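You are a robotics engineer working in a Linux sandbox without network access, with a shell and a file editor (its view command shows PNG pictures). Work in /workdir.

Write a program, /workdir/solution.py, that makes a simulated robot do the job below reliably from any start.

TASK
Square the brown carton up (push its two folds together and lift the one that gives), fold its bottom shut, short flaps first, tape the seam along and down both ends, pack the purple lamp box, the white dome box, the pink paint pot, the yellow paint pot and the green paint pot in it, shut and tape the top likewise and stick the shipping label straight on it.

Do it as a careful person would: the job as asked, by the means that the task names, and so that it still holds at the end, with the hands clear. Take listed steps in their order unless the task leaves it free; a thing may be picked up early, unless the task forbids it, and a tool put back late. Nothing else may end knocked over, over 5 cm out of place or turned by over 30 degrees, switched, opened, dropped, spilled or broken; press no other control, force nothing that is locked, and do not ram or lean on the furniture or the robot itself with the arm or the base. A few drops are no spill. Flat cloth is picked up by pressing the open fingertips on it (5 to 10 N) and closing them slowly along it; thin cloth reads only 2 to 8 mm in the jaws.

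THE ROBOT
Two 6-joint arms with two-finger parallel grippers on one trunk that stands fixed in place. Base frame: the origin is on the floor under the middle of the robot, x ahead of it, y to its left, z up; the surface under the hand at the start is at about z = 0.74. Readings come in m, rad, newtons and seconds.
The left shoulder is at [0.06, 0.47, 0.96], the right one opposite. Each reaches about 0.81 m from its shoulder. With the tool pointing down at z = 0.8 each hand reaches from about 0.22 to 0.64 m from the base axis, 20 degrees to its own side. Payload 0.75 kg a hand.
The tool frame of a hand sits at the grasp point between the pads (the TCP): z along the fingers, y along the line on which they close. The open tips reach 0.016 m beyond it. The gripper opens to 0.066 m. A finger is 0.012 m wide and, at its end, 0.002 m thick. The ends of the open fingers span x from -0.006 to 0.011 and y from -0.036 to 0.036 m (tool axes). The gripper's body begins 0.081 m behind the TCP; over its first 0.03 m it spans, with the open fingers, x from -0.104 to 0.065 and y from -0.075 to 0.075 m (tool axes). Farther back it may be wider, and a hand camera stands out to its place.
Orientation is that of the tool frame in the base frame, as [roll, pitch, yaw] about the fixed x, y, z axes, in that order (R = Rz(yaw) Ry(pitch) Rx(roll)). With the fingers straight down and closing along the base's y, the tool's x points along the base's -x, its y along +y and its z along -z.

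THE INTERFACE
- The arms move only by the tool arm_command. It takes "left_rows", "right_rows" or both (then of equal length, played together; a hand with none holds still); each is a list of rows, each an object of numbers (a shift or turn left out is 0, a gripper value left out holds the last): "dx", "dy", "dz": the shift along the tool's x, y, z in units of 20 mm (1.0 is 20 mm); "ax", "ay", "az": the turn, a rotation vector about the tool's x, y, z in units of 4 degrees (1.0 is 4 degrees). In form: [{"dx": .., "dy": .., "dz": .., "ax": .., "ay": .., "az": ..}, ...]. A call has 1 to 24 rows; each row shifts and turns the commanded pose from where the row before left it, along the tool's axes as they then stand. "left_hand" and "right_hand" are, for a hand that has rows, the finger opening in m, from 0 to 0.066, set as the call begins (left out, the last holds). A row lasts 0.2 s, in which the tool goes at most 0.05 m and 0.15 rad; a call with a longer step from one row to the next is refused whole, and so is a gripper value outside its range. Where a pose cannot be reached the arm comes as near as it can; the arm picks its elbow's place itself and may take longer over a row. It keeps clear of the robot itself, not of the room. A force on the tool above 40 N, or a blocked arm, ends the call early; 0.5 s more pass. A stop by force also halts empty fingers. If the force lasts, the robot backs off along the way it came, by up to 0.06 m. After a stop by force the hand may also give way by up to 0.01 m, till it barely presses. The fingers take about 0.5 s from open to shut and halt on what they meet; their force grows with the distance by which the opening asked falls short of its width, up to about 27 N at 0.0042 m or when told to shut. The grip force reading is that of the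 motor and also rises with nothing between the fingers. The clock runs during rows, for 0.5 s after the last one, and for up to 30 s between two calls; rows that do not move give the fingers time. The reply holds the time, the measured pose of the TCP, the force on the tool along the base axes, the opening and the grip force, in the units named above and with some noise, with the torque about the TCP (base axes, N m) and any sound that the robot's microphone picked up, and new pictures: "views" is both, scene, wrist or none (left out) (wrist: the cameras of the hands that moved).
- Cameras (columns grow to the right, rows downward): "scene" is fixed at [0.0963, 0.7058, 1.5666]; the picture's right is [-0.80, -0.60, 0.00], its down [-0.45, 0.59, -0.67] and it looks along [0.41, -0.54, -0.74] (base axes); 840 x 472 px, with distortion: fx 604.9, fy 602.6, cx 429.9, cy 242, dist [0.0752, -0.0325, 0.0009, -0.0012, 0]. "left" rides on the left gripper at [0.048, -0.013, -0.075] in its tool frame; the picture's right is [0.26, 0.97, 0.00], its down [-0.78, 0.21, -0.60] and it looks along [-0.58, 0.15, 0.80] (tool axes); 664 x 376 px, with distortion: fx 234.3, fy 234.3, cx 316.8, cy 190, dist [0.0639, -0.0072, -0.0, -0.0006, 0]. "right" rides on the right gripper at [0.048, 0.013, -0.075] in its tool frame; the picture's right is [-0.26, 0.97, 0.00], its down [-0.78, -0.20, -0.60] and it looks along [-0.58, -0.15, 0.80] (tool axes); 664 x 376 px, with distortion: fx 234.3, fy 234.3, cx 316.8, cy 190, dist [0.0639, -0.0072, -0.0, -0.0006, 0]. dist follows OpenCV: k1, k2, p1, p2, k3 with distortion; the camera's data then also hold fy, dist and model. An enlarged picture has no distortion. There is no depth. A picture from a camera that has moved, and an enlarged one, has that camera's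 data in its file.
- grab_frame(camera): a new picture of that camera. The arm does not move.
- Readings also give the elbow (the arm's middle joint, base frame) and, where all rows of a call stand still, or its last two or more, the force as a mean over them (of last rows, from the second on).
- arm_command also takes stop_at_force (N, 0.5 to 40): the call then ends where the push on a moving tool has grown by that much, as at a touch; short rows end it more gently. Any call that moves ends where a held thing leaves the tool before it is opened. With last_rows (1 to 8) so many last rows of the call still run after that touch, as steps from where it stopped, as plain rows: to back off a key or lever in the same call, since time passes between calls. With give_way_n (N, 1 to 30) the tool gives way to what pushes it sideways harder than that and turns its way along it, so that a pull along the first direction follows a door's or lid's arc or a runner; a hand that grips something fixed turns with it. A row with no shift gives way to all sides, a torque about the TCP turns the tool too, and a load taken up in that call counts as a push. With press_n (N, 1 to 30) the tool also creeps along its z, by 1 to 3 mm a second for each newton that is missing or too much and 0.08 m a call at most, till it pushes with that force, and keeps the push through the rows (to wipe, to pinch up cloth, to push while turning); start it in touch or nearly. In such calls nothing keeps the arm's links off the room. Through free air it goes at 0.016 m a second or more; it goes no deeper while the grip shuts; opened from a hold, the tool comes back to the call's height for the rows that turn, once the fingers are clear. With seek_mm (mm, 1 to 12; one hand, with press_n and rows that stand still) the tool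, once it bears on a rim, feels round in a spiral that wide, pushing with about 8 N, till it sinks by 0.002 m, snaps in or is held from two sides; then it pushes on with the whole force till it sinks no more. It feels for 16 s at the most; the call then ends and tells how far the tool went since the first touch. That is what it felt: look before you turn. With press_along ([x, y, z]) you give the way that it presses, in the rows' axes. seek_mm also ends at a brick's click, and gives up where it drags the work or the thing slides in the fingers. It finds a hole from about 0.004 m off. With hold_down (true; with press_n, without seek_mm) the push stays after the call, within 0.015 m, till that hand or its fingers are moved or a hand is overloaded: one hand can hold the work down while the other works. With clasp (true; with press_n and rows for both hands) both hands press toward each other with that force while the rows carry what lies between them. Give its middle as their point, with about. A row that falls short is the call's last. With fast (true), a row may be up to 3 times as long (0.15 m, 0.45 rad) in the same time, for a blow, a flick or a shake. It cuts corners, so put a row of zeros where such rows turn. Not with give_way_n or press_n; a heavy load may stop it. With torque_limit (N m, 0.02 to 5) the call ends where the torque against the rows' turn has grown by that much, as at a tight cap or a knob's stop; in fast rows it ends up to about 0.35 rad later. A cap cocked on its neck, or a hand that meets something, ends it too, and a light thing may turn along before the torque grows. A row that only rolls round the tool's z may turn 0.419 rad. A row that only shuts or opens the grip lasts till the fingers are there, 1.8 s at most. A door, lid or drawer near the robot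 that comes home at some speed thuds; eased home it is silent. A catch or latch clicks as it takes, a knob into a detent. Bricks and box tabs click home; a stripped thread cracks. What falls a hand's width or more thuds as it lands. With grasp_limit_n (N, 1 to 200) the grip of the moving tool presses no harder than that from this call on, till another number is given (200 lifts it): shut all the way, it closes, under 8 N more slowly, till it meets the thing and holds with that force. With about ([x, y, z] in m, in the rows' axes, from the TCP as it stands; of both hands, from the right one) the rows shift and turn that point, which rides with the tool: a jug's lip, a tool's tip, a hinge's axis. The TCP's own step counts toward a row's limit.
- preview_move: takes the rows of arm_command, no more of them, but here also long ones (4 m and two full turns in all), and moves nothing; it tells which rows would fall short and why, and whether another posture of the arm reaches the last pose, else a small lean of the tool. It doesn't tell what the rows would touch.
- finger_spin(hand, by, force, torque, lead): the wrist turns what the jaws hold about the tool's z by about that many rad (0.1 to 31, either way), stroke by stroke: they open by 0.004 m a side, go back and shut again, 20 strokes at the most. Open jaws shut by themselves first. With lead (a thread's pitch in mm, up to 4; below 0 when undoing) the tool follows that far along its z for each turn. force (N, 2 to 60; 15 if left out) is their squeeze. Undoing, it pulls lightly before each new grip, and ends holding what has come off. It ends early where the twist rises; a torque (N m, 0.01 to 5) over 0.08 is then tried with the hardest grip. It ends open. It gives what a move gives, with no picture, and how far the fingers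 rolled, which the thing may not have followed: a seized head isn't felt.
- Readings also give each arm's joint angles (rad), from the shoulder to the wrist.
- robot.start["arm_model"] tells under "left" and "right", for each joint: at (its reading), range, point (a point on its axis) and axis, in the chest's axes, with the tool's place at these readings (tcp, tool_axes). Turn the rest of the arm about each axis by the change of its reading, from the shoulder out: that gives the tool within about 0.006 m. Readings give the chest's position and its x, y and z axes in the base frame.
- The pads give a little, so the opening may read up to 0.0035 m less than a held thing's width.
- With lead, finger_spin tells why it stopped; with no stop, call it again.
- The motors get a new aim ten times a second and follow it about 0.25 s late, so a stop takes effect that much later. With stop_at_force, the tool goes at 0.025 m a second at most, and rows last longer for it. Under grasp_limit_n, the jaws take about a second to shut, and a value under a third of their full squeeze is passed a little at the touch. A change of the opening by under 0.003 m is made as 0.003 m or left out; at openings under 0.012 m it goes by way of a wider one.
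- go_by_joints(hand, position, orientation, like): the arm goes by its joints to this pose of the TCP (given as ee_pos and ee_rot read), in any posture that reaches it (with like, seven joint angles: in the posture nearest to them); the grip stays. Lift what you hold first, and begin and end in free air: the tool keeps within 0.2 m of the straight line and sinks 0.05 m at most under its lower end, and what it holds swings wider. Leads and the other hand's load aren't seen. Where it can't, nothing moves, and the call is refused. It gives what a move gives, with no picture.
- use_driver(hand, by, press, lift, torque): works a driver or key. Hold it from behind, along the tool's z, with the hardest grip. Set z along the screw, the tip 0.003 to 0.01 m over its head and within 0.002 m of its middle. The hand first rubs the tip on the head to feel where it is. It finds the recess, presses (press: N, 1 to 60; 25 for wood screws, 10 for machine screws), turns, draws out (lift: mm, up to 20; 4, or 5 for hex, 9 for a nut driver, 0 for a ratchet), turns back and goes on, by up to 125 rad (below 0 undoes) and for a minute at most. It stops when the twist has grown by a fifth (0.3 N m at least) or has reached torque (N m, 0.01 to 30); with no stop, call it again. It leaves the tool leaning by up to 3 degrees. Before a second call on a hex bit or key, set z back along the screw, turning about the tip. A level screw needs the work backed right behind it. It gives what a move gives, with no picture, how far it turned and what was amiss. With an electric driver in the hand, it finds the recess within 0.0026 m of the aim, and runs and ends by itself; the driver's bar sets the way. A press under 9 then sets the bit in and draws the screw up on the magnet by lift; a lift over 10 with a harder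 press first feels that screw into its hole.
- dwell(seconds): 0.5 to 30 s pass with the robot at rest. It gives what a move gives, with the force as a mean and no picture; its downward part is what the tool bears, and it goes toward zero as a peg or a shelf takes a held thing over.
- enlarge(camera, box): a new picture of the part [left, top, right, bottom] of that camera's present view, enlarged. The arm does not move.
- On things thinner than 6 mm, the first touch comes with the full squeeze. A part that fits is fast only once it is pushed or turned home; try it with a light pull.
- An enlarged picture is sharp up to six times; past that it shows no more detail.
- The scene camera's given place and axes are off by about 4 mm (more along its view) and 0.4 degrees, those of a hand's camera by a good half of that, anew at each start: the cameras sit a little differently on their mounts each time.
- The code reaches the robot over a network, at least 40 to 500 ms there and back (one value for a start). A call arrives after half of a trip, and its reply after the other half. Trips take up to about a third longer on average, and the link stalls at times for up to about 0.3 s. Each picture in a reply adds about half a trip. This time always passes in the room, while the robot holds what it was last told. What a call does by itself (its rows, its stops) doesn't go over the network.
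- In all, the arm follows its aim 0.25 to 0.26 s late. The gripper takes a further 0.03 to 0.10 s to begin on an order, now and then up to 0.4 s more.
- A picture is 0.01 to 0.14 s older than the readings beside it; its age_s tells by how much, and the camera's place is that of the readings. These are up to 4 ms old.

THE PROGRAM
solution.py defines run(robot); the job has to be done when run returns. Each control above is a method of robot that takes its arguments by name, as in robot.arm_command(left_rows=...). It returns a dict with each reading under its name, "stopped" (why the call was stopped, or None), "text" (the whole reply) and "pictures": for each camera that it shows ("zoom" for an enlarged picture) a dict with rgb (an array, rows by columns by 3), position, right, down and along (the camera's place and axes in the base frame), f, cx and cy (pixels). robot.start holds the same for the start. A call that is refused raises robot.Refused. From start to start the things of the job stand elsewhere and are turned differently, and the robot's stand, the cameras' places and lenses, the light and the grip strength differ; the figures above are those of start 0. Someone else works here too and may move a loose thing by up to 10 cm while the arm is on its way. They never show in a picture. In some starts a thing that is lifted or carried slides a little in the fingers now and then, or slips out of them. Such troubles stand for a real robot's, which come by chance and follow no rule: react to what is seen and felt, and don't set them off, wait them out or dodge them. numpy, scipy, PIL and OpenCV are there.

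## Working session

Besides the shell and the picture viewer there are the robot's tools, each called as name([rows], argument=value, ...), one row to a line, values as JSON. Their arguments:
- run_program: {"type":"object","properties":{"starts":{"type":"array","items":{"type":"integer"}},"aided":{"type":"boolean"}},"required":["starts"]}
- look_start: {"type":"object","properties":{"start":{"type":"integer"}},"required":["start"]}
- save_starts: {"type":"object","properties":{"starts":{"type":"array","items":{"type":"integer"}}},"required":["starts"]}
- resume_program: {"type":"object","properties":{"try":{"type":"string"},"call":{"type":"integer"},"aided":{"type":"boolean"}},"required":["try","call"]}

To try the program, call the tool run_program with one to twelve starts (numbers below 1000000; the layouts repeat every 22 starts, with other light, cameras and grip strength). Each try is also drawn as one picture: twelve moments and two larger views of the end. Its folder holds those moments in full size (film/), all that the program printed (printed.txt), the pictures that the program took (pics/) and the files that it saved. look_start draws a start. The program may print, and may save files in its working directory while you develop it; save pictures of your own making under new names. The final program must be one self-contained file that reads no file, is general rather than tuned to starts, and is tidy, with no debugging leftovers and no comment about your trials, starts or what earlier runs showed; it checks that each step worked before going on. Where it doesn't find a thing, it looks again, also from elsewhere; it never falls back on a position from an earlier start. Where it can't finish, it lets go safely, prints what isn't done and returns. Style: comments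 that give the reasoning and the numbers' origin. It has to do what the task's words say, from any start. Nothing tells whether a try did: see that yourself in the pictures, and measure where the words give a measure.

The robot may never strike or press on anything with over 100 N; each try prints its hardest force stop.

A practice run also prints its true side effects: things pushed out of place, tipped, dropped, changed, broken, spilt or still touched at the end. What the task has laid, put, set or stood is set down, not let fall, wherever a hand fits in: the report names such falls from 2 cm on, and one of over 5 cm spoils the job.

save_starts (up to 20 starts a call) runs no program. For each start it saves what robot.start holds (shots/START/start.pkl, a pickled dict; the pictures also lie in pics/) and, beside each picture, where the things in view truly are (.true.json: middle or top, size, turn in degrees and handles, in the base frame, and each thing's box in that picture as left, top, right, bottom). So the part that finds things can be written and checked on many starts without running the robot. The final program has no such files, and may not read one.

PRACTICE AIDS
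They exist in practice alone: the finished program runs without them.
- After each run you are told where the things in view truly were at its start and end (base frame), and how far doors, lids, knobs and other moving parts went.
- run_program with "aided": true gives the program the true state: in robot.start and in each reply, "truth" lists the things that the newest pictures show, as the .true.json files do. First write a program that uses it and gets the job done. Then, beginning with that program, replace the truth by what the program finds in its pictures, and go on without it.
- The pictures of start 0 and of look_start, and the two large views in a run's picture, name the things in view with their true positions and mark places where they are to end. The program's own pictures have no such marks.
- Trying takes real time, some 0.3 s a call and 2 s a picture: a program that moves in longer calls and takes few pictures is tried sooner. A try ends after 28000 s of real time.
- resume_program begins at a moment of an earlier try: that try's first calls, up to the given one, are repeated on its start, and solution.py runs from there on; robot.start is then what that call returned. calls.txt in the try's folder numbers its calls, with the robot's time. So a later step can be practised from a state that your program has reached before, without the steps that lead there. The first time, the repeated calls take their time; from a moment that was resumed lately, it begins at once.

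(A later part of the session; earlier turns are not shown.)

```bash
cd /workdir && cat src/e_plan.py src/f_see.py
```

```text
# --------------------------------------------------------------- clearance
# The robot keeps clear of nothing in the room, so every motion is first tried on a model in which
# the arms and the things are sets of boxes.

def block(x, y, z, pose=Pose(), name=""):
    """A box from its ranges, in mm, along the axes of a frame."""
    ranges = np.array([x, y, z]) / 1000
    return Slab(pose * Pose(ranges.mean(1)), (ranges[:, 1] - ranges[:, 0]) / 2, name)


# Measured on pictures of the arms. The links are numbered as links() returns them.
BODY = [(0, block((-35, 35), (-50, 50), (0, 300))), (0, block((-25, 90), (-50, 50), (265, 335))),
        (1, block((-28, 28), (-50, 50), (-30, 60))), (1, block((-22, 22), (-24, 24), (60, 200))),
        (2, block((-30, 30), (-42, 42), (-110, 25))),
        (3, block((-42, 42), (-42, 42), (-232, -145))), (3, block((-38, 27), (-38, 38), (-145, -100))),
        (3, block((-19, 21), (-77, 77), (-105, -72))),           # the fingers' rail
        (3, block((-112, -60), (-27, 27), (-142, -93))), (3, block((-62, -35), (-18, 18), (-150, -110))),
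        (3, block((20, 63), (-26, 26), (-95, -68)))]             # the two cameras and their stalk
# A finger in slices from its tip back: the range along the tool's x, the thickness, the range along z.
FINGER = [((-2, 11), 3, (11, 16)), ((-4, 12), 6, (3, 11)), ((-8, 15), 10, (-7, 3)), ((-12, 18), 14, (-18, -7)),
          ((-16, 21), 19, (-30, -18)), ((-21, 25), 25, (-45, -30)), ((-27, 29), 33, (-72, -45))]
ROOM = [block((190, 1200), (-900, 900), (600, 740), name="table"),
        block((-300, 195), (-700, 700), (600, 832), name="platform")]


class Shape:
    """Boxes through the moments of a motion: centres and axes by moment and box, and half sizes."""

    def __init__(self, p, R, half):
        self.p, self.R, self.half = p, R, half

    @staticmethod
    def of(*moments):
        return Shape(np.array([[s.pose.p for s in slabs] for slabs in moments]),
                     np.array([[s.pose.R for s in slabs] for slabs in moments]),
                     np.array([s.half for s in moments[0]]))

    @staticmethod
    def arm(hand, q, opening, load=(), tips=0):
        """An arm with what it carries, less the first `tips` slices of its fingers."""
        parts = BODY + [(3, slab) for slab in load]
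        for x, thick, z in FINGER[tips:]:
            parts += [(3, block(x, sorted((k * opening * 500, k * (opening * 500 + thick))), z)) for k in (-1, 1)]
        origins, axes = links(hand, np.atleast_2d(q))
        link, local = [i for i, _ in parts], Shape.of([slab for _, slab in parts])
        axes = axes[:, link]
        return Shape(origins[:, link] + (axes @ local.p[0, :, :, None])[..., 0], axes @ local.R, local.half)

    def only(self, boxes):
        return Shape(self.p[:, boxes], self.R[:, boxes], self.half[boxes])

    def gaps(self, other, most=0.05):
        """For each moment the least gap to another shape: below zero where they overlap."""
        count = max(len(self.p), len(other.p))
        pa, Ra, pb, Rb = (np.broadcast_to(v, (count,) + v.shape[1:]) for v in (self.p, self.R, other.p, other.R))
        # Only pairs whose one box comes near the ball round the other are worked out in full.
        local = pa[:, None] @ Rb - (pb[:, :, None] @ Rb)
        outside = np.maximum(np.abs(local) - other.half[:, None], 0)
        k, j, i = np.nonzero((outside * outside).sum(-1) < (most + np.linalg.norm(self.half, axis=1)) ** 2)
        a, b = self.half[i], other.half[j]
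        M = np.swapaxes(Ra[k, i], 1, 2) @ Rb[k, j]
        t = ((pb[k, j] - pa[k, i])[:, None] @ Ra[k, i])[:, 0]
        A, u, v = np.abs(M), [1, 2, 0], [2, 0, 1]
        # Two boxes are apart by the widest gap along a face's normal or across two edges.
        faces = np.maximum(np.abs(t) - a - (A @ b[..., None])[..., 0],
                           np.abs(t[:, None] @ M)[:, 0] - b - (a[:, None] @ A)[:, 0])
        edges = (np.abs(t[:, v, None] * M[:, u] - t[:, u, None] * M[:, v])
                 - a[:, u, None] * A[:, v] - a[:, v, None] * A[:, u]
                 - b[:, None, u] * A[:, :, v] - b[:, None, v] * A[:, :, u] - 1e-5) / np.sqrt(np.maximum(1 - M * M, 1e-9))
        least = np.full(count, most)
        np.minimum.at(least, k, np.maximum(faces.max(1), edges.max((1, 2))))
        return least


def self_gaps(shape):
    """Gaps between a hand (past its wrist) and its own upper arm."""
    return shape.only(slice(7, None)).gaps(shape.only(slice(0, 3)))


def between(a, b, step=0.04):
    """Joint angles from a to b, close enough that no part of the arm moves more than about 2 cm."""
    count = int(np.abs((b - a) * [1, 1, 0.8, 0.45, 0.45, 0.3]).max() / step) + 2
    return np.linspace(a, b, count)


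def strain(arm, q):
    """A cost for postures near the joints' stops, near full stretch or with the wrist straight."""
    read = q - arm.offset
    room = np.min([(read - JOINT_MIN).min(-1), (JOINT_MAX - read).min(-1),
                   0.5 * (read[..., 2] - 0.25), np.abs(read[..., 4]) + 0.05], axis=0)
    return np.where(room > 0.1, 3 * np.maximum(1 - room / 0.45, 0) ** 2, np.inf)


def crowding(gap, least=0.004, ample=0.022):
    """A cost for coming close to things."""
    return np.where(gap > least, 8 * np.maximum(1 - (gap - least) / (ample - least), 0) ** 2, np.inf)


def best_track(arm, poses, cost, price=0.0, near=None):
    """Of several runs of poses (by candidate and step) the best: its index, joint track and cost.

    cost(q, step) prices postures; a run costs its own price and that of its dearest step."""
    q = inverse(arm.hand, poses.p, poses.R)
    count, q = q.shape[1], q.reshape(-1, *q.shape[2:])
    worst = strain(arm, q).max(1)
    worst[np.abs(np.diff(q, axis=1)).max((1, 2), initial=0) > 0.9] = np.inf
    crowded = np.zeros(len(q))
    for step in range(q.shape[1]):
        alive = np.nonzero(np.isfinite(worst + crowded))[0]
        if len(alive) == 0:
            break
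        crowded[alive] = np.maximum(crowded[alive], cost(q[alive, step], step))
    total = worst + crowded + np.resize(price, len(q))
    if near is not None:
        total += 0.1 * np.nan_to_num(np.linalg.norm(q[:, 0] - near, axis=1))
    best = np.argmin(total)
    if not np.isfinite(total[best]):
        raise Trouble(f"the {arm.hand} hand finds no room")
    return best % count, q[best], total[best]


def best_chain(arm, stages, keep=2500):
    """The cheapest smooth track that takes one of the poses of each stage, and its dearest step.

    A stage is an array of poses, their prices and a function that prices postures."""
    layers = []
    for poses, price, cost in stages:
        q = inverse(arm.hand, poses.p, poses.R).reshape(-1, 6)
        own = strain(arm, q) + np.resize(price, len(q))
        alive = np.isfinite(own)
        q, own = q[alive], own[alive] + (cost(q[alive]) if alive.any() else 0)
        kept = np.argsort(own)[:min(keep, np.isfinite(own).sum())]
        if len(kept) == 0:
            raise Trouble(f"the {arm.hand} hand finds no room")
        q, own, total, source = q[kept], own[kept], own[kept], None
        if layers:
            leap = cdist(q, layers[-1][0], "sqeuclidean")
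            ways = layers[-1][2] + np.where((leap < 0.8) & (np.outer(q[:, 4], layers[-1][0][:, 4]) > 0), 6 * leap, np.inf)
            total, source = own + ways.min(1), ways.argmin(1)
        layers.append((q, own, total, source))
    best, track, dearest = np.argmin(layers[-1][2]), [], 0
    if not np.isfinite(layers[-1][2][best]):
        raise Trouble(f"the {arm.hand} hand finds no smooth way")
    for q, own, _, source in layers[::-1]:
        track.insert(0, q[best])
        dearest, best = max(dearest, own[best]), None if source is None else source[best]
    return np.array(track), dearest


def route(arm, goal, gaps, seed=0):
    """Joint angles to go by on a clear way to the goal; gaps(q) tells the clearance of postures."""
    start, random = arm.q, np.random.default_rng(seed)
    ends = gaps(np.array([start, goal]))

    def shortfall(way):
        """How far the way comes within 25 mm of things; near its ends it may be as close as they are."""
        q = np.concatenate([between(a, b) for a, b in zip([start] + way, way)])
        far = [np.abs(q - end).max(1) for end in (start, goal)]
        wanted = np.min([np.full(len(q), 0.025)] + [gap - 0.002 + 0.06 * d for gap, d in zip(ends, far)], axis=0)
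        return np.max(wanted - gaps(q))

    best = (shortfall([goal]), [goal])
    for spread in (0.25, 0.4, 0.6, 0.8, 1.0):
        if best[0] <= 0 or (best[0] < 0.008 and spread > 0.5):
            break
        ways = []
        for shares in [[0.5], [0.15, 0.85]] * 40:
            # Ways round things mostly lead over them, with the upper arm leaning back.
            shift = (random.normal(size=6) * [0.6, 0.5, 0.6, 0.8, 0.8, 0.5] - [0, 0.5, 0.3, 0, 0, 0]) * spread
            vias = [start + (goal - start) * t + shift + random.normal(size=6) * 0.25 * spread for t in shares]
            if min(map(arm.slack, vias)) > 0.1:
                ways.append(vias + [goal])
        ways = [way for way in ways if gaps(np.array(way[:-1])).min() > 0.03]
        ways.sort(key=lambda way: np.linalg.norm(np.diff([start] + way, axis=0), axis=1).sum())
        for way in ways[:25]:
            best = min(best, (shortfall(way), way), key=lambda tried: tried[0])
            if best[0] <= 0:
                break
    if best[0] > 0.015:
        raise Trouble(f"no clear way was found for the {arm.hand} arm")
    return best[1]


# ---------------------------------------------------------- finding things
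# A thing is known by the colour and the outline of its top. Sizes (mm) are measured on pictures.

SIZES = {"lamp": (105, 36, 32), "dome": (52, 52, 40), "pink": (46, 46, 40), "yellow": (46, 46, 40),
         "green": (46, 46, 40), "label": (76, 114, 0)}
HEIGHTS = {"gun": 0.029, "label": 0.075, **{name: SIZES[name][2] / 2000 for name in ("lamp", "dome", "pink", "yellow", "green")}}
SYMMETRY = {"lamp": 180, "dome": 90, "pink": 10, "yellow": 10, "green": 10, "label": 180, "gun": 360}
# Hue (degrees), how far it may be off, and the least saturation. The other things are white.
COLOURS = {"pink": (-23, 14, 0.3), "yellow": (48, 9, 0.42), "green": (136, 25, 0.24), "lamp": (270, 22, 0.16), "gun": (2, 9, 0.25)}


def rectangle(x, y, top, drop):
    """An outline as rows of point, outward direction and the depth of the side below it."""
    rows = []
    for out in (X, Y, -X, -Y):
        along = np.cross(Z, out)
        half = vec(np.ptp(x), np.ptp(y), 0) / 2000
        length = abs(along @ half) - 0.004
        for t in np.linspace(-length, length, int(length / 0.004) + 3):
            rows.append(np.r_[vec(np.mean(x), np.mean(y), top) / 1000 + out * half + along * t, out, drop / 1000])
    return np.array(rows)


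def circle(x, y, top, radius):
    out = turn(Z, np.arange(0, 360, 15)) @ X
    return np.c_[(vec(x, y, top) + out * radius) / 1000, out, np.zeros(len(out))]


OUTLINES = {name: rectangle((-a / 2, a / 2), (-b / 2, b / 2), c / 2, c) for name, (a, b, c) in SIZES.items()}
OUTLINES.update({pot: circle(0, 0, 20, 16.5) for pot in ("pink", "yellow", "green")})
OUTLINES["gun"] = np.r_[rectangle((-153, -22), (-29, -6), 18, 40), circle(37, 9, 29, 36)]


def likeness(view, name):
    """A picture that steps up by about 1 from the surroundings to a thing's colour."""
    rgb = cv2.GaussianBlur(view.rgb.astype(np.float32) / 255, (0, 0), 0.7)
    if name not in COLOURS:
        return np.log(np.maximum(rgb.min(2), 0.2)) / 0.4
    hue, spread, least = COLOURS[name]
    h, s, v = cv2.split(cv2.cvtColor(rgb, cv2.COLOR_RGB2HSV))
    near = (spread - np.abs((h - hue + 180) % 360 - 180)) / 4
    return 1.5 * np.clip(np.min([near + 0.5, (s - least) / 0.16 + 0.5, (v - 0.18) / 0.1], axis=0), 0, 1)


def patches(view, name, image):
    """The middles of the patches in a picture that could be this thing, at the height of its top."""
    top, found = TABLE + HEIGHTS[name] + OUTLINES[name][0, 2], []
    area = 0.003 if name == "gun" else np.prod(np.ptp(OUTLINES[name][:, :2], axis=0))
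    for level in [0.7] if name in COLOURS else np.log([0.8, 0.62, 0.48]) / 0.4:
        mask = cv2.morphologyEx((image > level).astype(np.uint8), cv2.MORPH_OPEN, np.ones((2, 2)))
        for contour in cv2.findContours(mask, cv2.RETR_EXTERNAL, cv2.CHAIN_APPROX_SIMPLE)[0]:
            hull = cv2.convexHull(contour)[:, 0]
            if len(hull) > 3 and (view.rays(hull)[:, 2] < -0.1).all():
                (x, y), sides, _ = cv2.minAreaRect(view.at_height(hull, top)[:, :2].astype(np.float32))
                if (0.3 < np.prod(sides) / area < 4 and 0.19 < x < 0.8 and abs(y) < 0.8
                        and all(np.hypot(x - p[0], y - p[1]) > 0.01 for p in found)):
                    found.append(vec(x, y, TABLE + HEIGHTS[name]))
    return found


def contrast(view, image, outline, poses, width):
    """For each pose, how much of the outline has the colour just within it and not just without."""
    points, out = poses[:, None](outline[:, :3]), apply(poses.R[:, None], outline[:, 3:6])
    # A side that faces the camera may have the colour too, so there the thing ends at the side's foot.
    faced = ((view.pose.p - points) * out).sum(-1) > 0
    inner, outer = (view.sample(image, view.project(p.reshape(-1, 3))).reshape(faced.shape) for p in (
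        points - out * width, points + out * width - Z * (faced * outline[:, 6])[..., None]))
    return np.tanh(np.nan_to_num(inner - outer)).mean(1)


def fit_thing(view, image, name, middle):
    """The pose near this middle at which the thing's outline fits best, and how well (0 to 1)."""
    outline = OUTLINES[name]
    anchor = vec(-0.0875, -0.0175, 0) if name == "gun" else np.zeros(3)       # the patch of a gun is its handle
    pixel = np.linalg.norm(middle - view.pose.p) / view.focal[0]
    yaw, yaws = 0.0, np.arange(0, SYMMETRY[name], 6.0) if SYMMETRY[name] > 10 else np.zeros(1)
    for step in (0.005, 0.002, 0.001, 0.0005):
        dx, dy, turns = grid(np.arange(-3, 4) * step, np.arange(-3, 4) * step, yaw + yaws)
        poses = Pose(middle + np.c_[dx, dy, 0 * dx], turn(Z, turns))
        best = contrast(view, image, outline, poses * Pose(-anchor), max(step, pixel)).argmax()
        middle, yaw, yaws = poses.p[best], turns[best], np.arange(-3, 4) * step * 300 * (len(yaws) > 1)
    if name == "label":
        yaw = yaw % 180 - 180         # its free end, along its -y, is the one toward the robot
    pose = Pose(middle, turn(Z, yaw)) * Pose(-anchor)
    return contrast(view, image, outline, pose[None], max(0.002, 1.5 * pixel))[0], pose


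def find_thing(name, views):
    """The thing's pose from the view that shows it best, or None."""
    best = (0.5, None)
    for view in views:
        image = likeness(view, name)
        for middle in patches(view, name, image):
            best = max(best, fit_thing(view, image, name, middle), key=lambda found: found[0])
    return best[1]


def find_notice(views):
    """The foot of the instruction sheet that stands at the back of the table: 420 mm of white edge."""
    edge = np.array([(0, y, 0, -1, 0, 0, 0) for y in np.linspace(-0.205, 0.205, 30)])
    x, y, yaw = grid(np.arange(0.55, 0.95, 0.005), np.arange(-0.2, 0.21, 0.02), np.arange(-20, 21, 2))
    poses = Pose(np.c_[x, y, 0 * x + TABLE], turn(Z, yaw))
    fits = np.max([contrast(view, likeness(view, "notice"), edge, poses, 0.005) for view in views], axis=0)
    return poses[fits.argmax()] if fits.max() > 0.5 else None


# ------------------------------------------------------- finding the carton

class Silhouette:
    """A view's card-coloured pixels, redrawn as a small picture without distortion round a point."""
    SIZE, FIELD = 256, 0.3            # pixels, and metres to either side of that point

    def __init__(self, view, middle, arms):
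        self.eye = Pose(view.pose.p, axes_zy(middle - view.pose.p, -Z))
        self.focal = self.SIZE / 2 * np.linalg.norm(middle - view.pose.p) / self.FIELD
        row, column = grid(*[(np.arange(self.SIZE) - self.SIZE / 2) / self.focal] * 2)
        uv = view.project(self.eye(np.c_[column, row, 0 * row + 1])).reshape(self.SIZE, self.SIZE, 2).astype(np.float32)
        rgb = cv2.remap(cv2.GaussianBlur(view.rgb, (0, 0), 0.5 * view.focal[0] / self.focal + 0.1), uv, None, cv2.INTER_LINEAR)
        self.card = np.clip((brownness(rgb) - 0.2) / 0.5, 0, 1)
        # Card in deep shade cannot be told from the arms, and where an arm is the card may be hidden.
        front = [slab for slab in arms if np.linalg.norm(slab.pose.p - self.eye.p) < np.linalg.norm(middle - self.eye.p) + 0.15]
        self.known = np.clip((rgb.max(2) - 45.0) / 20, 0, 1) * np.maximum(self.card, cv2.dilate(self.draw(front), np.ones((5, 5))) == 0)

    def draw(self, slabs):
        picture = np.zeros((self.SIZE, self.SIZE), np.uint8)
        for corners in self.eye.inv()(np.array([slab.corners() for slab in slabs]).reshape(-1, 8, 3)):
            if corners[:, 2].min() > 0.02:
                uv = (corners[:, :2] / corners[:, 2:] * self.focal + self.SIZE / 2) * 16
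                cv2.fillConvexPoly(picture, cv2.convexHull(np.rint(uv).astype(np.int32)), 255, cv2.LINE_AA, 4)
        return picture.astype(np.float32) / 255

    def misfit(self, slabs, blur):
        difference = cv2.GaussianBlur(((self.draw(slabs) - self.card) * self.known).astype(np.float32), (0, 0), blur)
        return difference[::int(blur), ::int(blur)].ravel() * int(blur)


def fit_carton(carton, silhouettes, free):
    """Slide, turn and shear the carton and swing its free flaps till it covers just the card in the pictures.

    Returns it, with the share of its area that does not agree with them."""
    def varied(x):
        pose = carton.pose.turned(Z, x[2], carton.middle.p).shifted((x[0] / 1000, x[1] / 1000, 0))
        return Carton(pose, carton.opened + x[3] * shears, carton.flaps).folded(
            {flap: carton.flaps[flap] + angle for flap, angle in zip(free, x[4:])})

    def misfit(x, blur):
        slabs = varied(x).slabs()
        return np.concatenate([silhouette.misfit(slabs, blur) for silhouette in silhouettes])

    shears = carton.flaps["front", -1] < 45       # a shut bottom holds the tube square
    x, steps = np.zeros(4 + len(free)), np.r_[2, 2, 0.8, 1, [2] * len(free)]
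    stiffness = np.r_[0.001, 0.001, 0.003, 0.1, [0.02] * len(free)]       # a weak pull toward what is expected
    for blur in (12, 12, 8, 8, 5, 0, 3, 3, 1.5, 1.5):
        if not blur:
            # A flap that is far from where it should be gives no slope to follow, so each is tried all round.
            for k, flap in enumerate(free, 4):
                tries = np.r_[x[k], np.arange(-70, 100, 15) - carton.flaps[flap]]
                x[k] = min(tries, key=lambda a: np.sum(misfit(np.r_[x[:k], a, x[k + 1:]], 3) ** 2) + stiffness[k] * a * a)
            continue
        now = misfit(x, blur)
        slopes = np.array([misfit(x + step, blur) - misfit(x - step, blur) for step in np.diag(steps)]) / (2 * steps[:, None])
        held = stiffness + (np.arange(len(x)) > 2) * 100 * (blur > 5)
        x -= np.linalg.solve(slopes @ slopes.T + np.diag(held), slopes @ now + stiffness * x)
    slabs = varied(x).slabs()
    drawn = [silhouette.draw(slabs) * silhouette.known for silhouette in silhouettes]
    return varied(x), sum((d * (1 - s.card)).sum() for d, s in zip(drawn, silhouettes)) / (sum(d.sum() for d in drawn) + 1)
```

```bash
cd /workdir && sed -n 1,290p src/g_job.py
```

```text
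# ------------------------------------------------------------ the work cell

STATIONS = {-1: (0.39, -0.03, np.radians(132)), 1: (0.39, 0.0, np.radians(140))}

GUN = [block((-153, -22), (-29, -6), (-22, 18)), block((-17, 91), (-28, 46), (-29, 29)),
       block((0, 74), (-45, 63), (-29, 29)), block((-40, 95), (-47, 20), (-29, -25)),
       block((80, 122), (-56, 20), (-29, 27)), block((116, 152), (-66, -27), (-29, 27))]
ROLLER, ROLLER_RADIUS = vec(0.140, -0.054, 0), 0.012
PARTS = {name: [Slab(Pose(), np.array(size) / 2000)] for name, size in SIZES.items()}
PARTS["gun"] = GUN
PARTS["feeder"] = [block((-60, 60), (-33, 85), (-75, -1))]       # in the frame of its label
PARTS["notice"] = [block((0, 100), (-215, 215), (0, 300), Pose(R=turn(Y, 15)))]
PARTS.update({pot: [Slab(Pose(R=turn(Z, a)), (0.023, 0.0095, 0.02)) for a in (0, 45, 90, 135)] for pot in ("pink", "yellow", "green")})
SLOTS = {"dome": (-0.02, -0.053, 0, (-10, 0, 10)), "pink": (0.023, -0.004, 0, (0,)), "yellow": (-0.023, 0.025, 0, (0,)),
         "green": (0.023, 0.054, 0, (0,)), "lamp": (0, 0, 0.04, (80, 90, 100))}


def placed(pose, slabs):
    return [Slab(pose * slab.pose, slab.half, slab.name) for slab in slabs]


def leanings(most=60, step=10, spin=15):
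    """Tool axes that lean up to `most` degrees any way from straight down, at any roll."""
    a, b, roll = grid(np.arange(-most, most + 1, step), np.arange(-most, most + 1, step), np.arange(0, 360, spin))
    near = np.hypot(a, b) <= most
    return from_rotvec(np.radians(np.c_[a, b, 0 * a][near])) @ turn(Z, roll[near]) @ DOWN


def tip_at(point, R):
    return Pose(point - R @ TIP, R)


def touching(point, push, R, opening=0.0):
    """The tool's pose when the foremost corner of its fingertips just touches a face."""
    corner = 0.0055 * np.abs(R[..., 0] @ push) + (opening / 2 + 0.002) * np.abs(R[..., 1] @ push)
    return tip_at(point - corner[..., None] * push, R)


GUN_GRIP = tip_at(vec(-0.034, -0.017, -0.019), turn(Y, -12) @ DOWN @ turn(Z, 180))


class Cell(Rig):
    """The robot with what it knows of the things round it."""

    def __init__(self, robot):
        super().__init__(robot)
        self.blank()

    def blank(self):
        self.things = {}
        self.carton = None
        self.room = list(ROOM)
        self.gun_held = GUN_GRIP.inv()
        self.heard = ""

    def obstacles(self, hand, without=(), other_arm=True):
        slabs = self.room + [slab for name, pose in self.things.items() if name not in without
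                             for slab in placed(pose, PARTS[name])]
        if self.carton and "carton" not in without:
            slabs = slabs + [slab for slab in self.carton.slabs() if slab.name not in without]
        if other_arm:
            other = self.left if hand == "right" else self.right
            slabs = slabs + self.sweep(other.hand, other.q, max(other.width, 0.02), other.load)
        return slabs

    @staticmethod
    def sweep(hand, q, opening, load=()):
        """The boxes that an arm fills at these postures."""
        shape = Shape.arm(hand, q, opening, load)
        return [Slab(Pose(p, R), half) for ps, Rs in zip(shape.p, shape.R) for p, R, half in zip(ps, Rs, shape.half)]

    def gaps(self, hand, slabs, opening, load=None, tips=0):
        """A function that tells how near an arm comes to these boxes, or to itself, at postures."""
        fixed, load = Shape.of(slabs), self.arms[hand].load if load is None else load

        def least(q):
            shape = Shape.arm(hand, q, opening, load, tips)
            return np.minimum(shape.gaps(fixed, 0.04), self_gaps(shape))
        return least

    def go(self, hand, q, opening=None, speed=0.2, spin=38, without=()):
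        """Take an arm to a posture by a clear way."""
        arm = self.arms[hand]
        widest = max(self.opening(hand), opening or 0)
        way = route(arm, q, self.gaps(hand, self.obstacles(hand, without), widest))
        self.travel(hand, way, speed=speed, spin=spin, widths={hand: opening})

    def resting(self, hand):
        """A raised posture in which the arm hides least of the table from the scene camera."""
        eye = self.scene.given.p
        table = np.stack(grid(np.arange(0.28, 0.66, 0.06), np.arange(-0.56, 0.57, 0.07), [TABLE]), -1)
        station = np.stack(grid(np.arange(0.24, 0.61, 0.06), np.arange(-0.18, 0.19, 0.06), [0.8, 1.0]), -1)

        def cost(q):
            slabs = self.sweep(hand, q, OPEN)
            hidden = np.any([slab.crossed(eye, np.r_[table, station], 0.01) for slab in slabs], axis=0)
            return hidden.sum() - 8 * q[0] - 5 * q[1] + 1000 * (min(slab.distance(eye[None])[0] for slab in slabs) < 0.12)
        return min((vec(waist, lean, 1.5 - lean, 0, 1.4, 0) for waist in np.arange(-1.4, 0.3, 0.2) for lean in (-0.3, -0.55, -0.8)), key=cost)

    def park(self, hand, opening=None):
        self.go(hand, self.rests[hand], opening)

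    def look_from(self, hand, q):
        return self.view(hand, self.move(**{hand: q}, speed=0.2, hold=1, views="wrist")["pictures"][hand])

    def survey(self):
        """Calibrate the arms on the flat carton and find everything on the table."""
        self.rests = {hand: self.resting(hand) for hand in HANDS}
        for hand in HANDS:
            self.jump(hand, self.arms[hand].q - [0, 0.02, 0, 0, 0, 0])
        for _ in range(3):
            self.move(self.rests["left"], self.rests["right"], speed=0.2)
            whole = self.look("scene")
            place = find_flat_carton(whole)
            if place is None:
                self.rests = {hand: q - [0.3, 0, 0, 0, 0, 0] for hand, q in self.rests.items()}
                continue
            middle = vec(*place[:2], TABLE + 0.01)
            views = [self.look("scene", Slab(Pose(middle), (0.2, 0.27, 0)).corners())]
            sides = [whole] + [self.look("scene", block((220, 750), sorted((k * 100, k * 680)), (740, 800)).corners()) for k in (1, -1)]
            for hand in HANDS:
                views += [self.look_from(hand, q) for q in calibration_postures(self.arms[hand], middle)]
                side = vec(1, -SENSE[hand], 1)
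                sides += [self.look_from(hand, postures(hand, viewing(hand, p * side, target * side, roll))[0])
                          for p, target, roll in (((0.36, 0.36, 1.0), (0.5, 0.38, TABLE), 0), ((0.42, 0.3, 1.02), (0.47, 0.5, TABLE), -70))]
                self.move(**{hand: self.rests[hand]}, speed=0.2)
            reads = {hand: arm.q - arm.offset for hand, arm in self.arms.items()}
            calibration = Calibration(self, views, place)
            shares = calibration.fit((45, 30, 18, 10, 5, 3))
            calibration.views = views = views + sides
            calibration.use(calibration.x)
            found = {name: find_thing(name, views[::-1]) for name in OUTLINES}
            for name in ("pink", "yellow", "green", "dome", "label"):
                if found[name]:
                    fits = [(view, *fit_thing(view, likeness(view, name), name, found[name].p)) for view in views
                            if view.inside(view.project(found[name].p), 10).all()]
                    top = Z * OUTLINES[name][0, 2]
                    calibration.tie(found[name].p[2] + top[2], [(view, pose.p + top) for view, fit, pose in fits if fit > 0.78])
            log("ties", [len(seen) for _, seen in calibration.sightings], calibration.disagreement().std(), np.round(shares, 2))
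            calibration.fit((3, 3))
            log("ties", calibration.disagreement().std(), np.round(calibration.x * calibration.SPREAD, 4))
            self.carton = calibration.use(calibration.x)
            for hand, arm in self.arms.items():
                arm.q = reads[hand] + arm.offset
            self.views = views
            # All views agree on the carton unless it was moved meanwhile.
            if shares.min() > 0.25:
                break
        else:
            raise Trouble("the flat carton was not found")
        self.things = {name: find_thing(name, sides) or find_thing(name, views) for name in OUTLINES}
        self.things["feeder"] = self.things["label"]
        self.things["notice"] = find_notice(sides)

    def settle(self, hand):
        """Take out what the joints still lack of their aim."""
        arm = self.arms[hand]
        for _ in range(3):
            if self.at(hand).gap(arm.aim)[0] < 0.0015:
                break
            arm.trim = np.clip(arm.trim + 0.9 * (arm.q - self.joints(hand)), -0.03, 0.03)
            self.play({hand: [arm.q] * 2})

    def bears(self, hand):
        """The torque from outside on each joint, told by how far it is held off its aim."""
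        return (self.joints(hand) - self.arms[hand].q) / GIVE


class Job(Cell):

    @staticmethod
    def turning_way(carton, goal, haste, count=13):
        """Poses of the carton's middle as it is turned over its long axis and swung to the goal."""
        a, b = carton.middle, goal.middle
        swing = np.degrees(np.arctan2(np.cross(a.R[:, 0], b.R[:, 0])[2], a.R[:, 0] @ b.R[:, 0]))
        pitch = np.degrees(rotvec(a.R.T @ turn(Z, -swing) @ b.R)[0])
        corners = a.inv()(np.concatenate([slab.corners() for slab in carton.slabs()]))
        # An open tube shears shut if its long axis dips by a few degrees; the other way it stays square.
        raised = 8 if carton.flaps["front", -1] < 45 else 0
        way = []
        for t in np.linspace(0, 1, count):
            R = turn(Z, swing * t ** haste) @ a.R @ turn(X, pitch * t)
            R = turn(np.cross(R[:, 0], Z), raised * np.sin(np.pi * t)) @ R
            p = a.p + (b.p - a.p) * t
            way.append(Pose((p[0], p[1], TABLE + 0.02 - (corners @ R[2]).min()), R))
        return [a] + way + [b]

    def plan_turn(self, hand, carton, flap, grips, price, goal, opening, pushed=()):
        """The cost and a hand's track, by the best of these grips on a flap, to turn the carton to the goal."""
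        back, held = Pose(-Z * 0.055), carton.middle.inv() * carton.flap(*flap)[0] * grips
        room = self.obstacles(hand, ["carton"], other_arm=False)
        on_way = self.gaps(hand, room, opening)
        before, after = (self.gaps(hand, room + [s for s in c.slabs() if s.name not in (flap, *pushed)], opening)
                         for c in (carton, goal))
        found = [(np.inf, None)]
        for haste in (1, 0.5, 2):
            way = self.turning_way(carton, goal, haste)
            sweep = Shape.of(*[placed(pose * carton.middle.inv(), carton.slabs()) for pose in way])
            gap = sweep.gaps(Shape.of(room[1:])).min()
            steps = [way[0] * held * back] + [pose * held for pose in way] + [goal.middle * held * back]
            gaps = [before] * 2 + [on_way] * (len(steps) - 4) + [after] * 2
            try:
                i, track, cost = best_track(self.arms[hand], stack(steps), lambda q, k: crowding(gaps[k](q)), price + crowding(gap))
                found.append((cost, track))
                log("  turn", hand, flap, round(cost, 2), haste, grips[i].p, grips[i].R[:, 2])
            except Trouble:
                pass
        return min(found, key=lambda f: f[0])

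    def turn_carton(self, hand, track, goal):
        """Carry the pinched carton along a track and set it down."""
        arm, poses = self.arms[hand], [forward(hand, q) for q in track]
        self.note("pinched")
        arm.weight = (1.5, poses[1].inv()(self.carton.middle.p))
        self.move(**{hand: poses[2:-2]}, speed=0.1, spin=25)
        self.note("turned")
        arm.weight = (0.0, TIP)
        self.move(**{hand: poses[-2].shifted(-0.001 * Z)}, speed=0.04)
        self.note("down")
        self.carton = goal

    def plan_stand(self, carton, end):
        """The best way to pinch the lying carton's upper flap and stand it at the station, that end up."""
        wall = max(("front", "back"), key=lambda name: carton.wall(name)[0].p[2])
        goal = upright_carton(*STATIONS[end], end)
        along, slant, roll = grid([-0.03, -0.015, 0, 0.015, 0.03], np.arange(-60, 61, 10), [0, 180])
        grips = tip_at(np.outer(along, X) + Z * (FLAP - 0.028), turn(Y, slant) @ DOWN @ turn(Z, roll))
        price = 20 * np.abs(along) + (slant / 60) ** 2
        return min([(*self.plan_turn(hand, carton, (wall, end), grips, price, goal, 0.04), hand, goal) for hand in HANDS],
                   key=lambda f: f[0])

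    def stand_up(self, end):
        cost, track, hand, goal = self.plan_stand(self.carton, end)
        self.go(hand, track[0], 0.04)
        self.move(**{hand: forward(hand, track[1])}, speed=0.08)
        self.grip(hand, 0.0)
        self.turn_carton(hand, track, goal)
        self.grip(hand, 0.04)
        self.move(**{hand: forward(hand, track[-1])}, speed=0.1)

    def flap_track(self, hand, wall, opposite, angles, radius):
        """Joint angles with which the shut fingers push a flap through these angles."""
        end, sense, stages = self.carton.end_up, np.sign(angles[-1] - angles[0]), []
        inward = self.carton.wall(wall)[0].R[:, 1]
        other_half = Slab(Pose(self.carton.deck.p + inward * 0.2 + Z * 0.1, axes_zy(Z, inward)), (0.15, 0.2, 0.25))
        room, to_other = self.obstacles(hand, ["carton"], other_arm=False), self.gaps(hand, [other_half], 0)
        entry = [(angles[0], 0.03, 0.015)] if sense > 0 else [(angles[0], 0.018, 0.05), (angles[0], 0.018, 0)]
        for angle, off, up in entry + [(angle, 0, 0) for angle in angles]:
            carton = self.carton.folded({(wall, end): angle, (opposite, end): angle})
            frame, _ = carton.flap(wall, end)
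            # Where the tips cannot get at the flap's face, the fingers' flank may push its edge.
            flank = angle < -10 if sense > 0 else angle > -40
            push, R = sense * frame.R[:, 1], carton.deck.R @ leanings()
            R = R[R[..., 2] @ push > (-0.3 if flank else 0.35)]
            own = [slab for slab in carton.slabs() if slab.name in ((wall, end), (wall, 0))]
            to_own = self.gaps(hand, own, 0, tips=2)
            to_rest = self.gaps(hand, room + [slab for slab in carton.slabs() if slab.name not in ((wall, end), (wall, 0))], 0)
            least = (0.004 if up else -0.002) if off else -0.016 if flank else -0.0025
            stages.append((touching(frame((0, -sense * (BOARD / 2 + off), radius + up)), push, R), 0.5 * (1 - R[..., 2] @ push),
                           lambda q, a=to_own, b=to_rest, least=least:
                           crowding(a(q), least, max(least, -0.003) + 0.006) / 4 + crowding(b(q), 0.003)
                           + crowding(to_other(q), 0.008, 0.016)))
        track, cost = best_chain(self.arms[hand], stages)
        log("flap", hand, wall, round(cost, 2), [np.round(self.carton.deck.R.T @ forward(hand, q).R[:, 2], 1).tolist() for q in track])
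        return track

    def push_flaps(self, walls, angles, radius, rest, seconds):
        """Fold two facing flaps together, so that their pushes cancel, and let their creases set."""
        tracks = {"left": self.flap_track("left", *walls, angles, radius),
                  "right": self.flap_track("right", *walls[::-1], angles, radius)}
        for hand in HANDS:
            self.go(hand, tracks[hand][0], 0.0)
        poses = {hand: [forward(hand, q) for q in track] for hand, track in tracks.items()}
        self.move(poses["left"][1:], poses["right"][1:], speed=0.06, spin=25)
        self.note("pushed")
        self.call("dwell", seconds=seconds)
        # The hands go back the same way until the flaps have left them, and then up.
        sense = np.sign(angles[-1] - angles[0])
        back = [i - len(angles) for i, angle in enumerate(angles) if sense * (angle - rest) > -30][::-1][1:]
        self.move(*([poses[hand][i] for i in back] + [poses[hand][back[-1]].shifted(Z * 0.04)] for hand in HANDS), speed=0.06, spin=25)
        self.carton = self.carton.folded({(wall, self.carton.end_up): rest for wall in walls})

    def facing(self, walls):
        """Two facing walls, that on the left hand's side first."""
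        return sorted(walls, key=lambda name: -self.carton.wall(name)[0].p[1])

    def splay(self):
        self.push_flaps(self.facing(("front", "back")), (0, -20, -40, -60, -78), 0.062, -46, 15)
```

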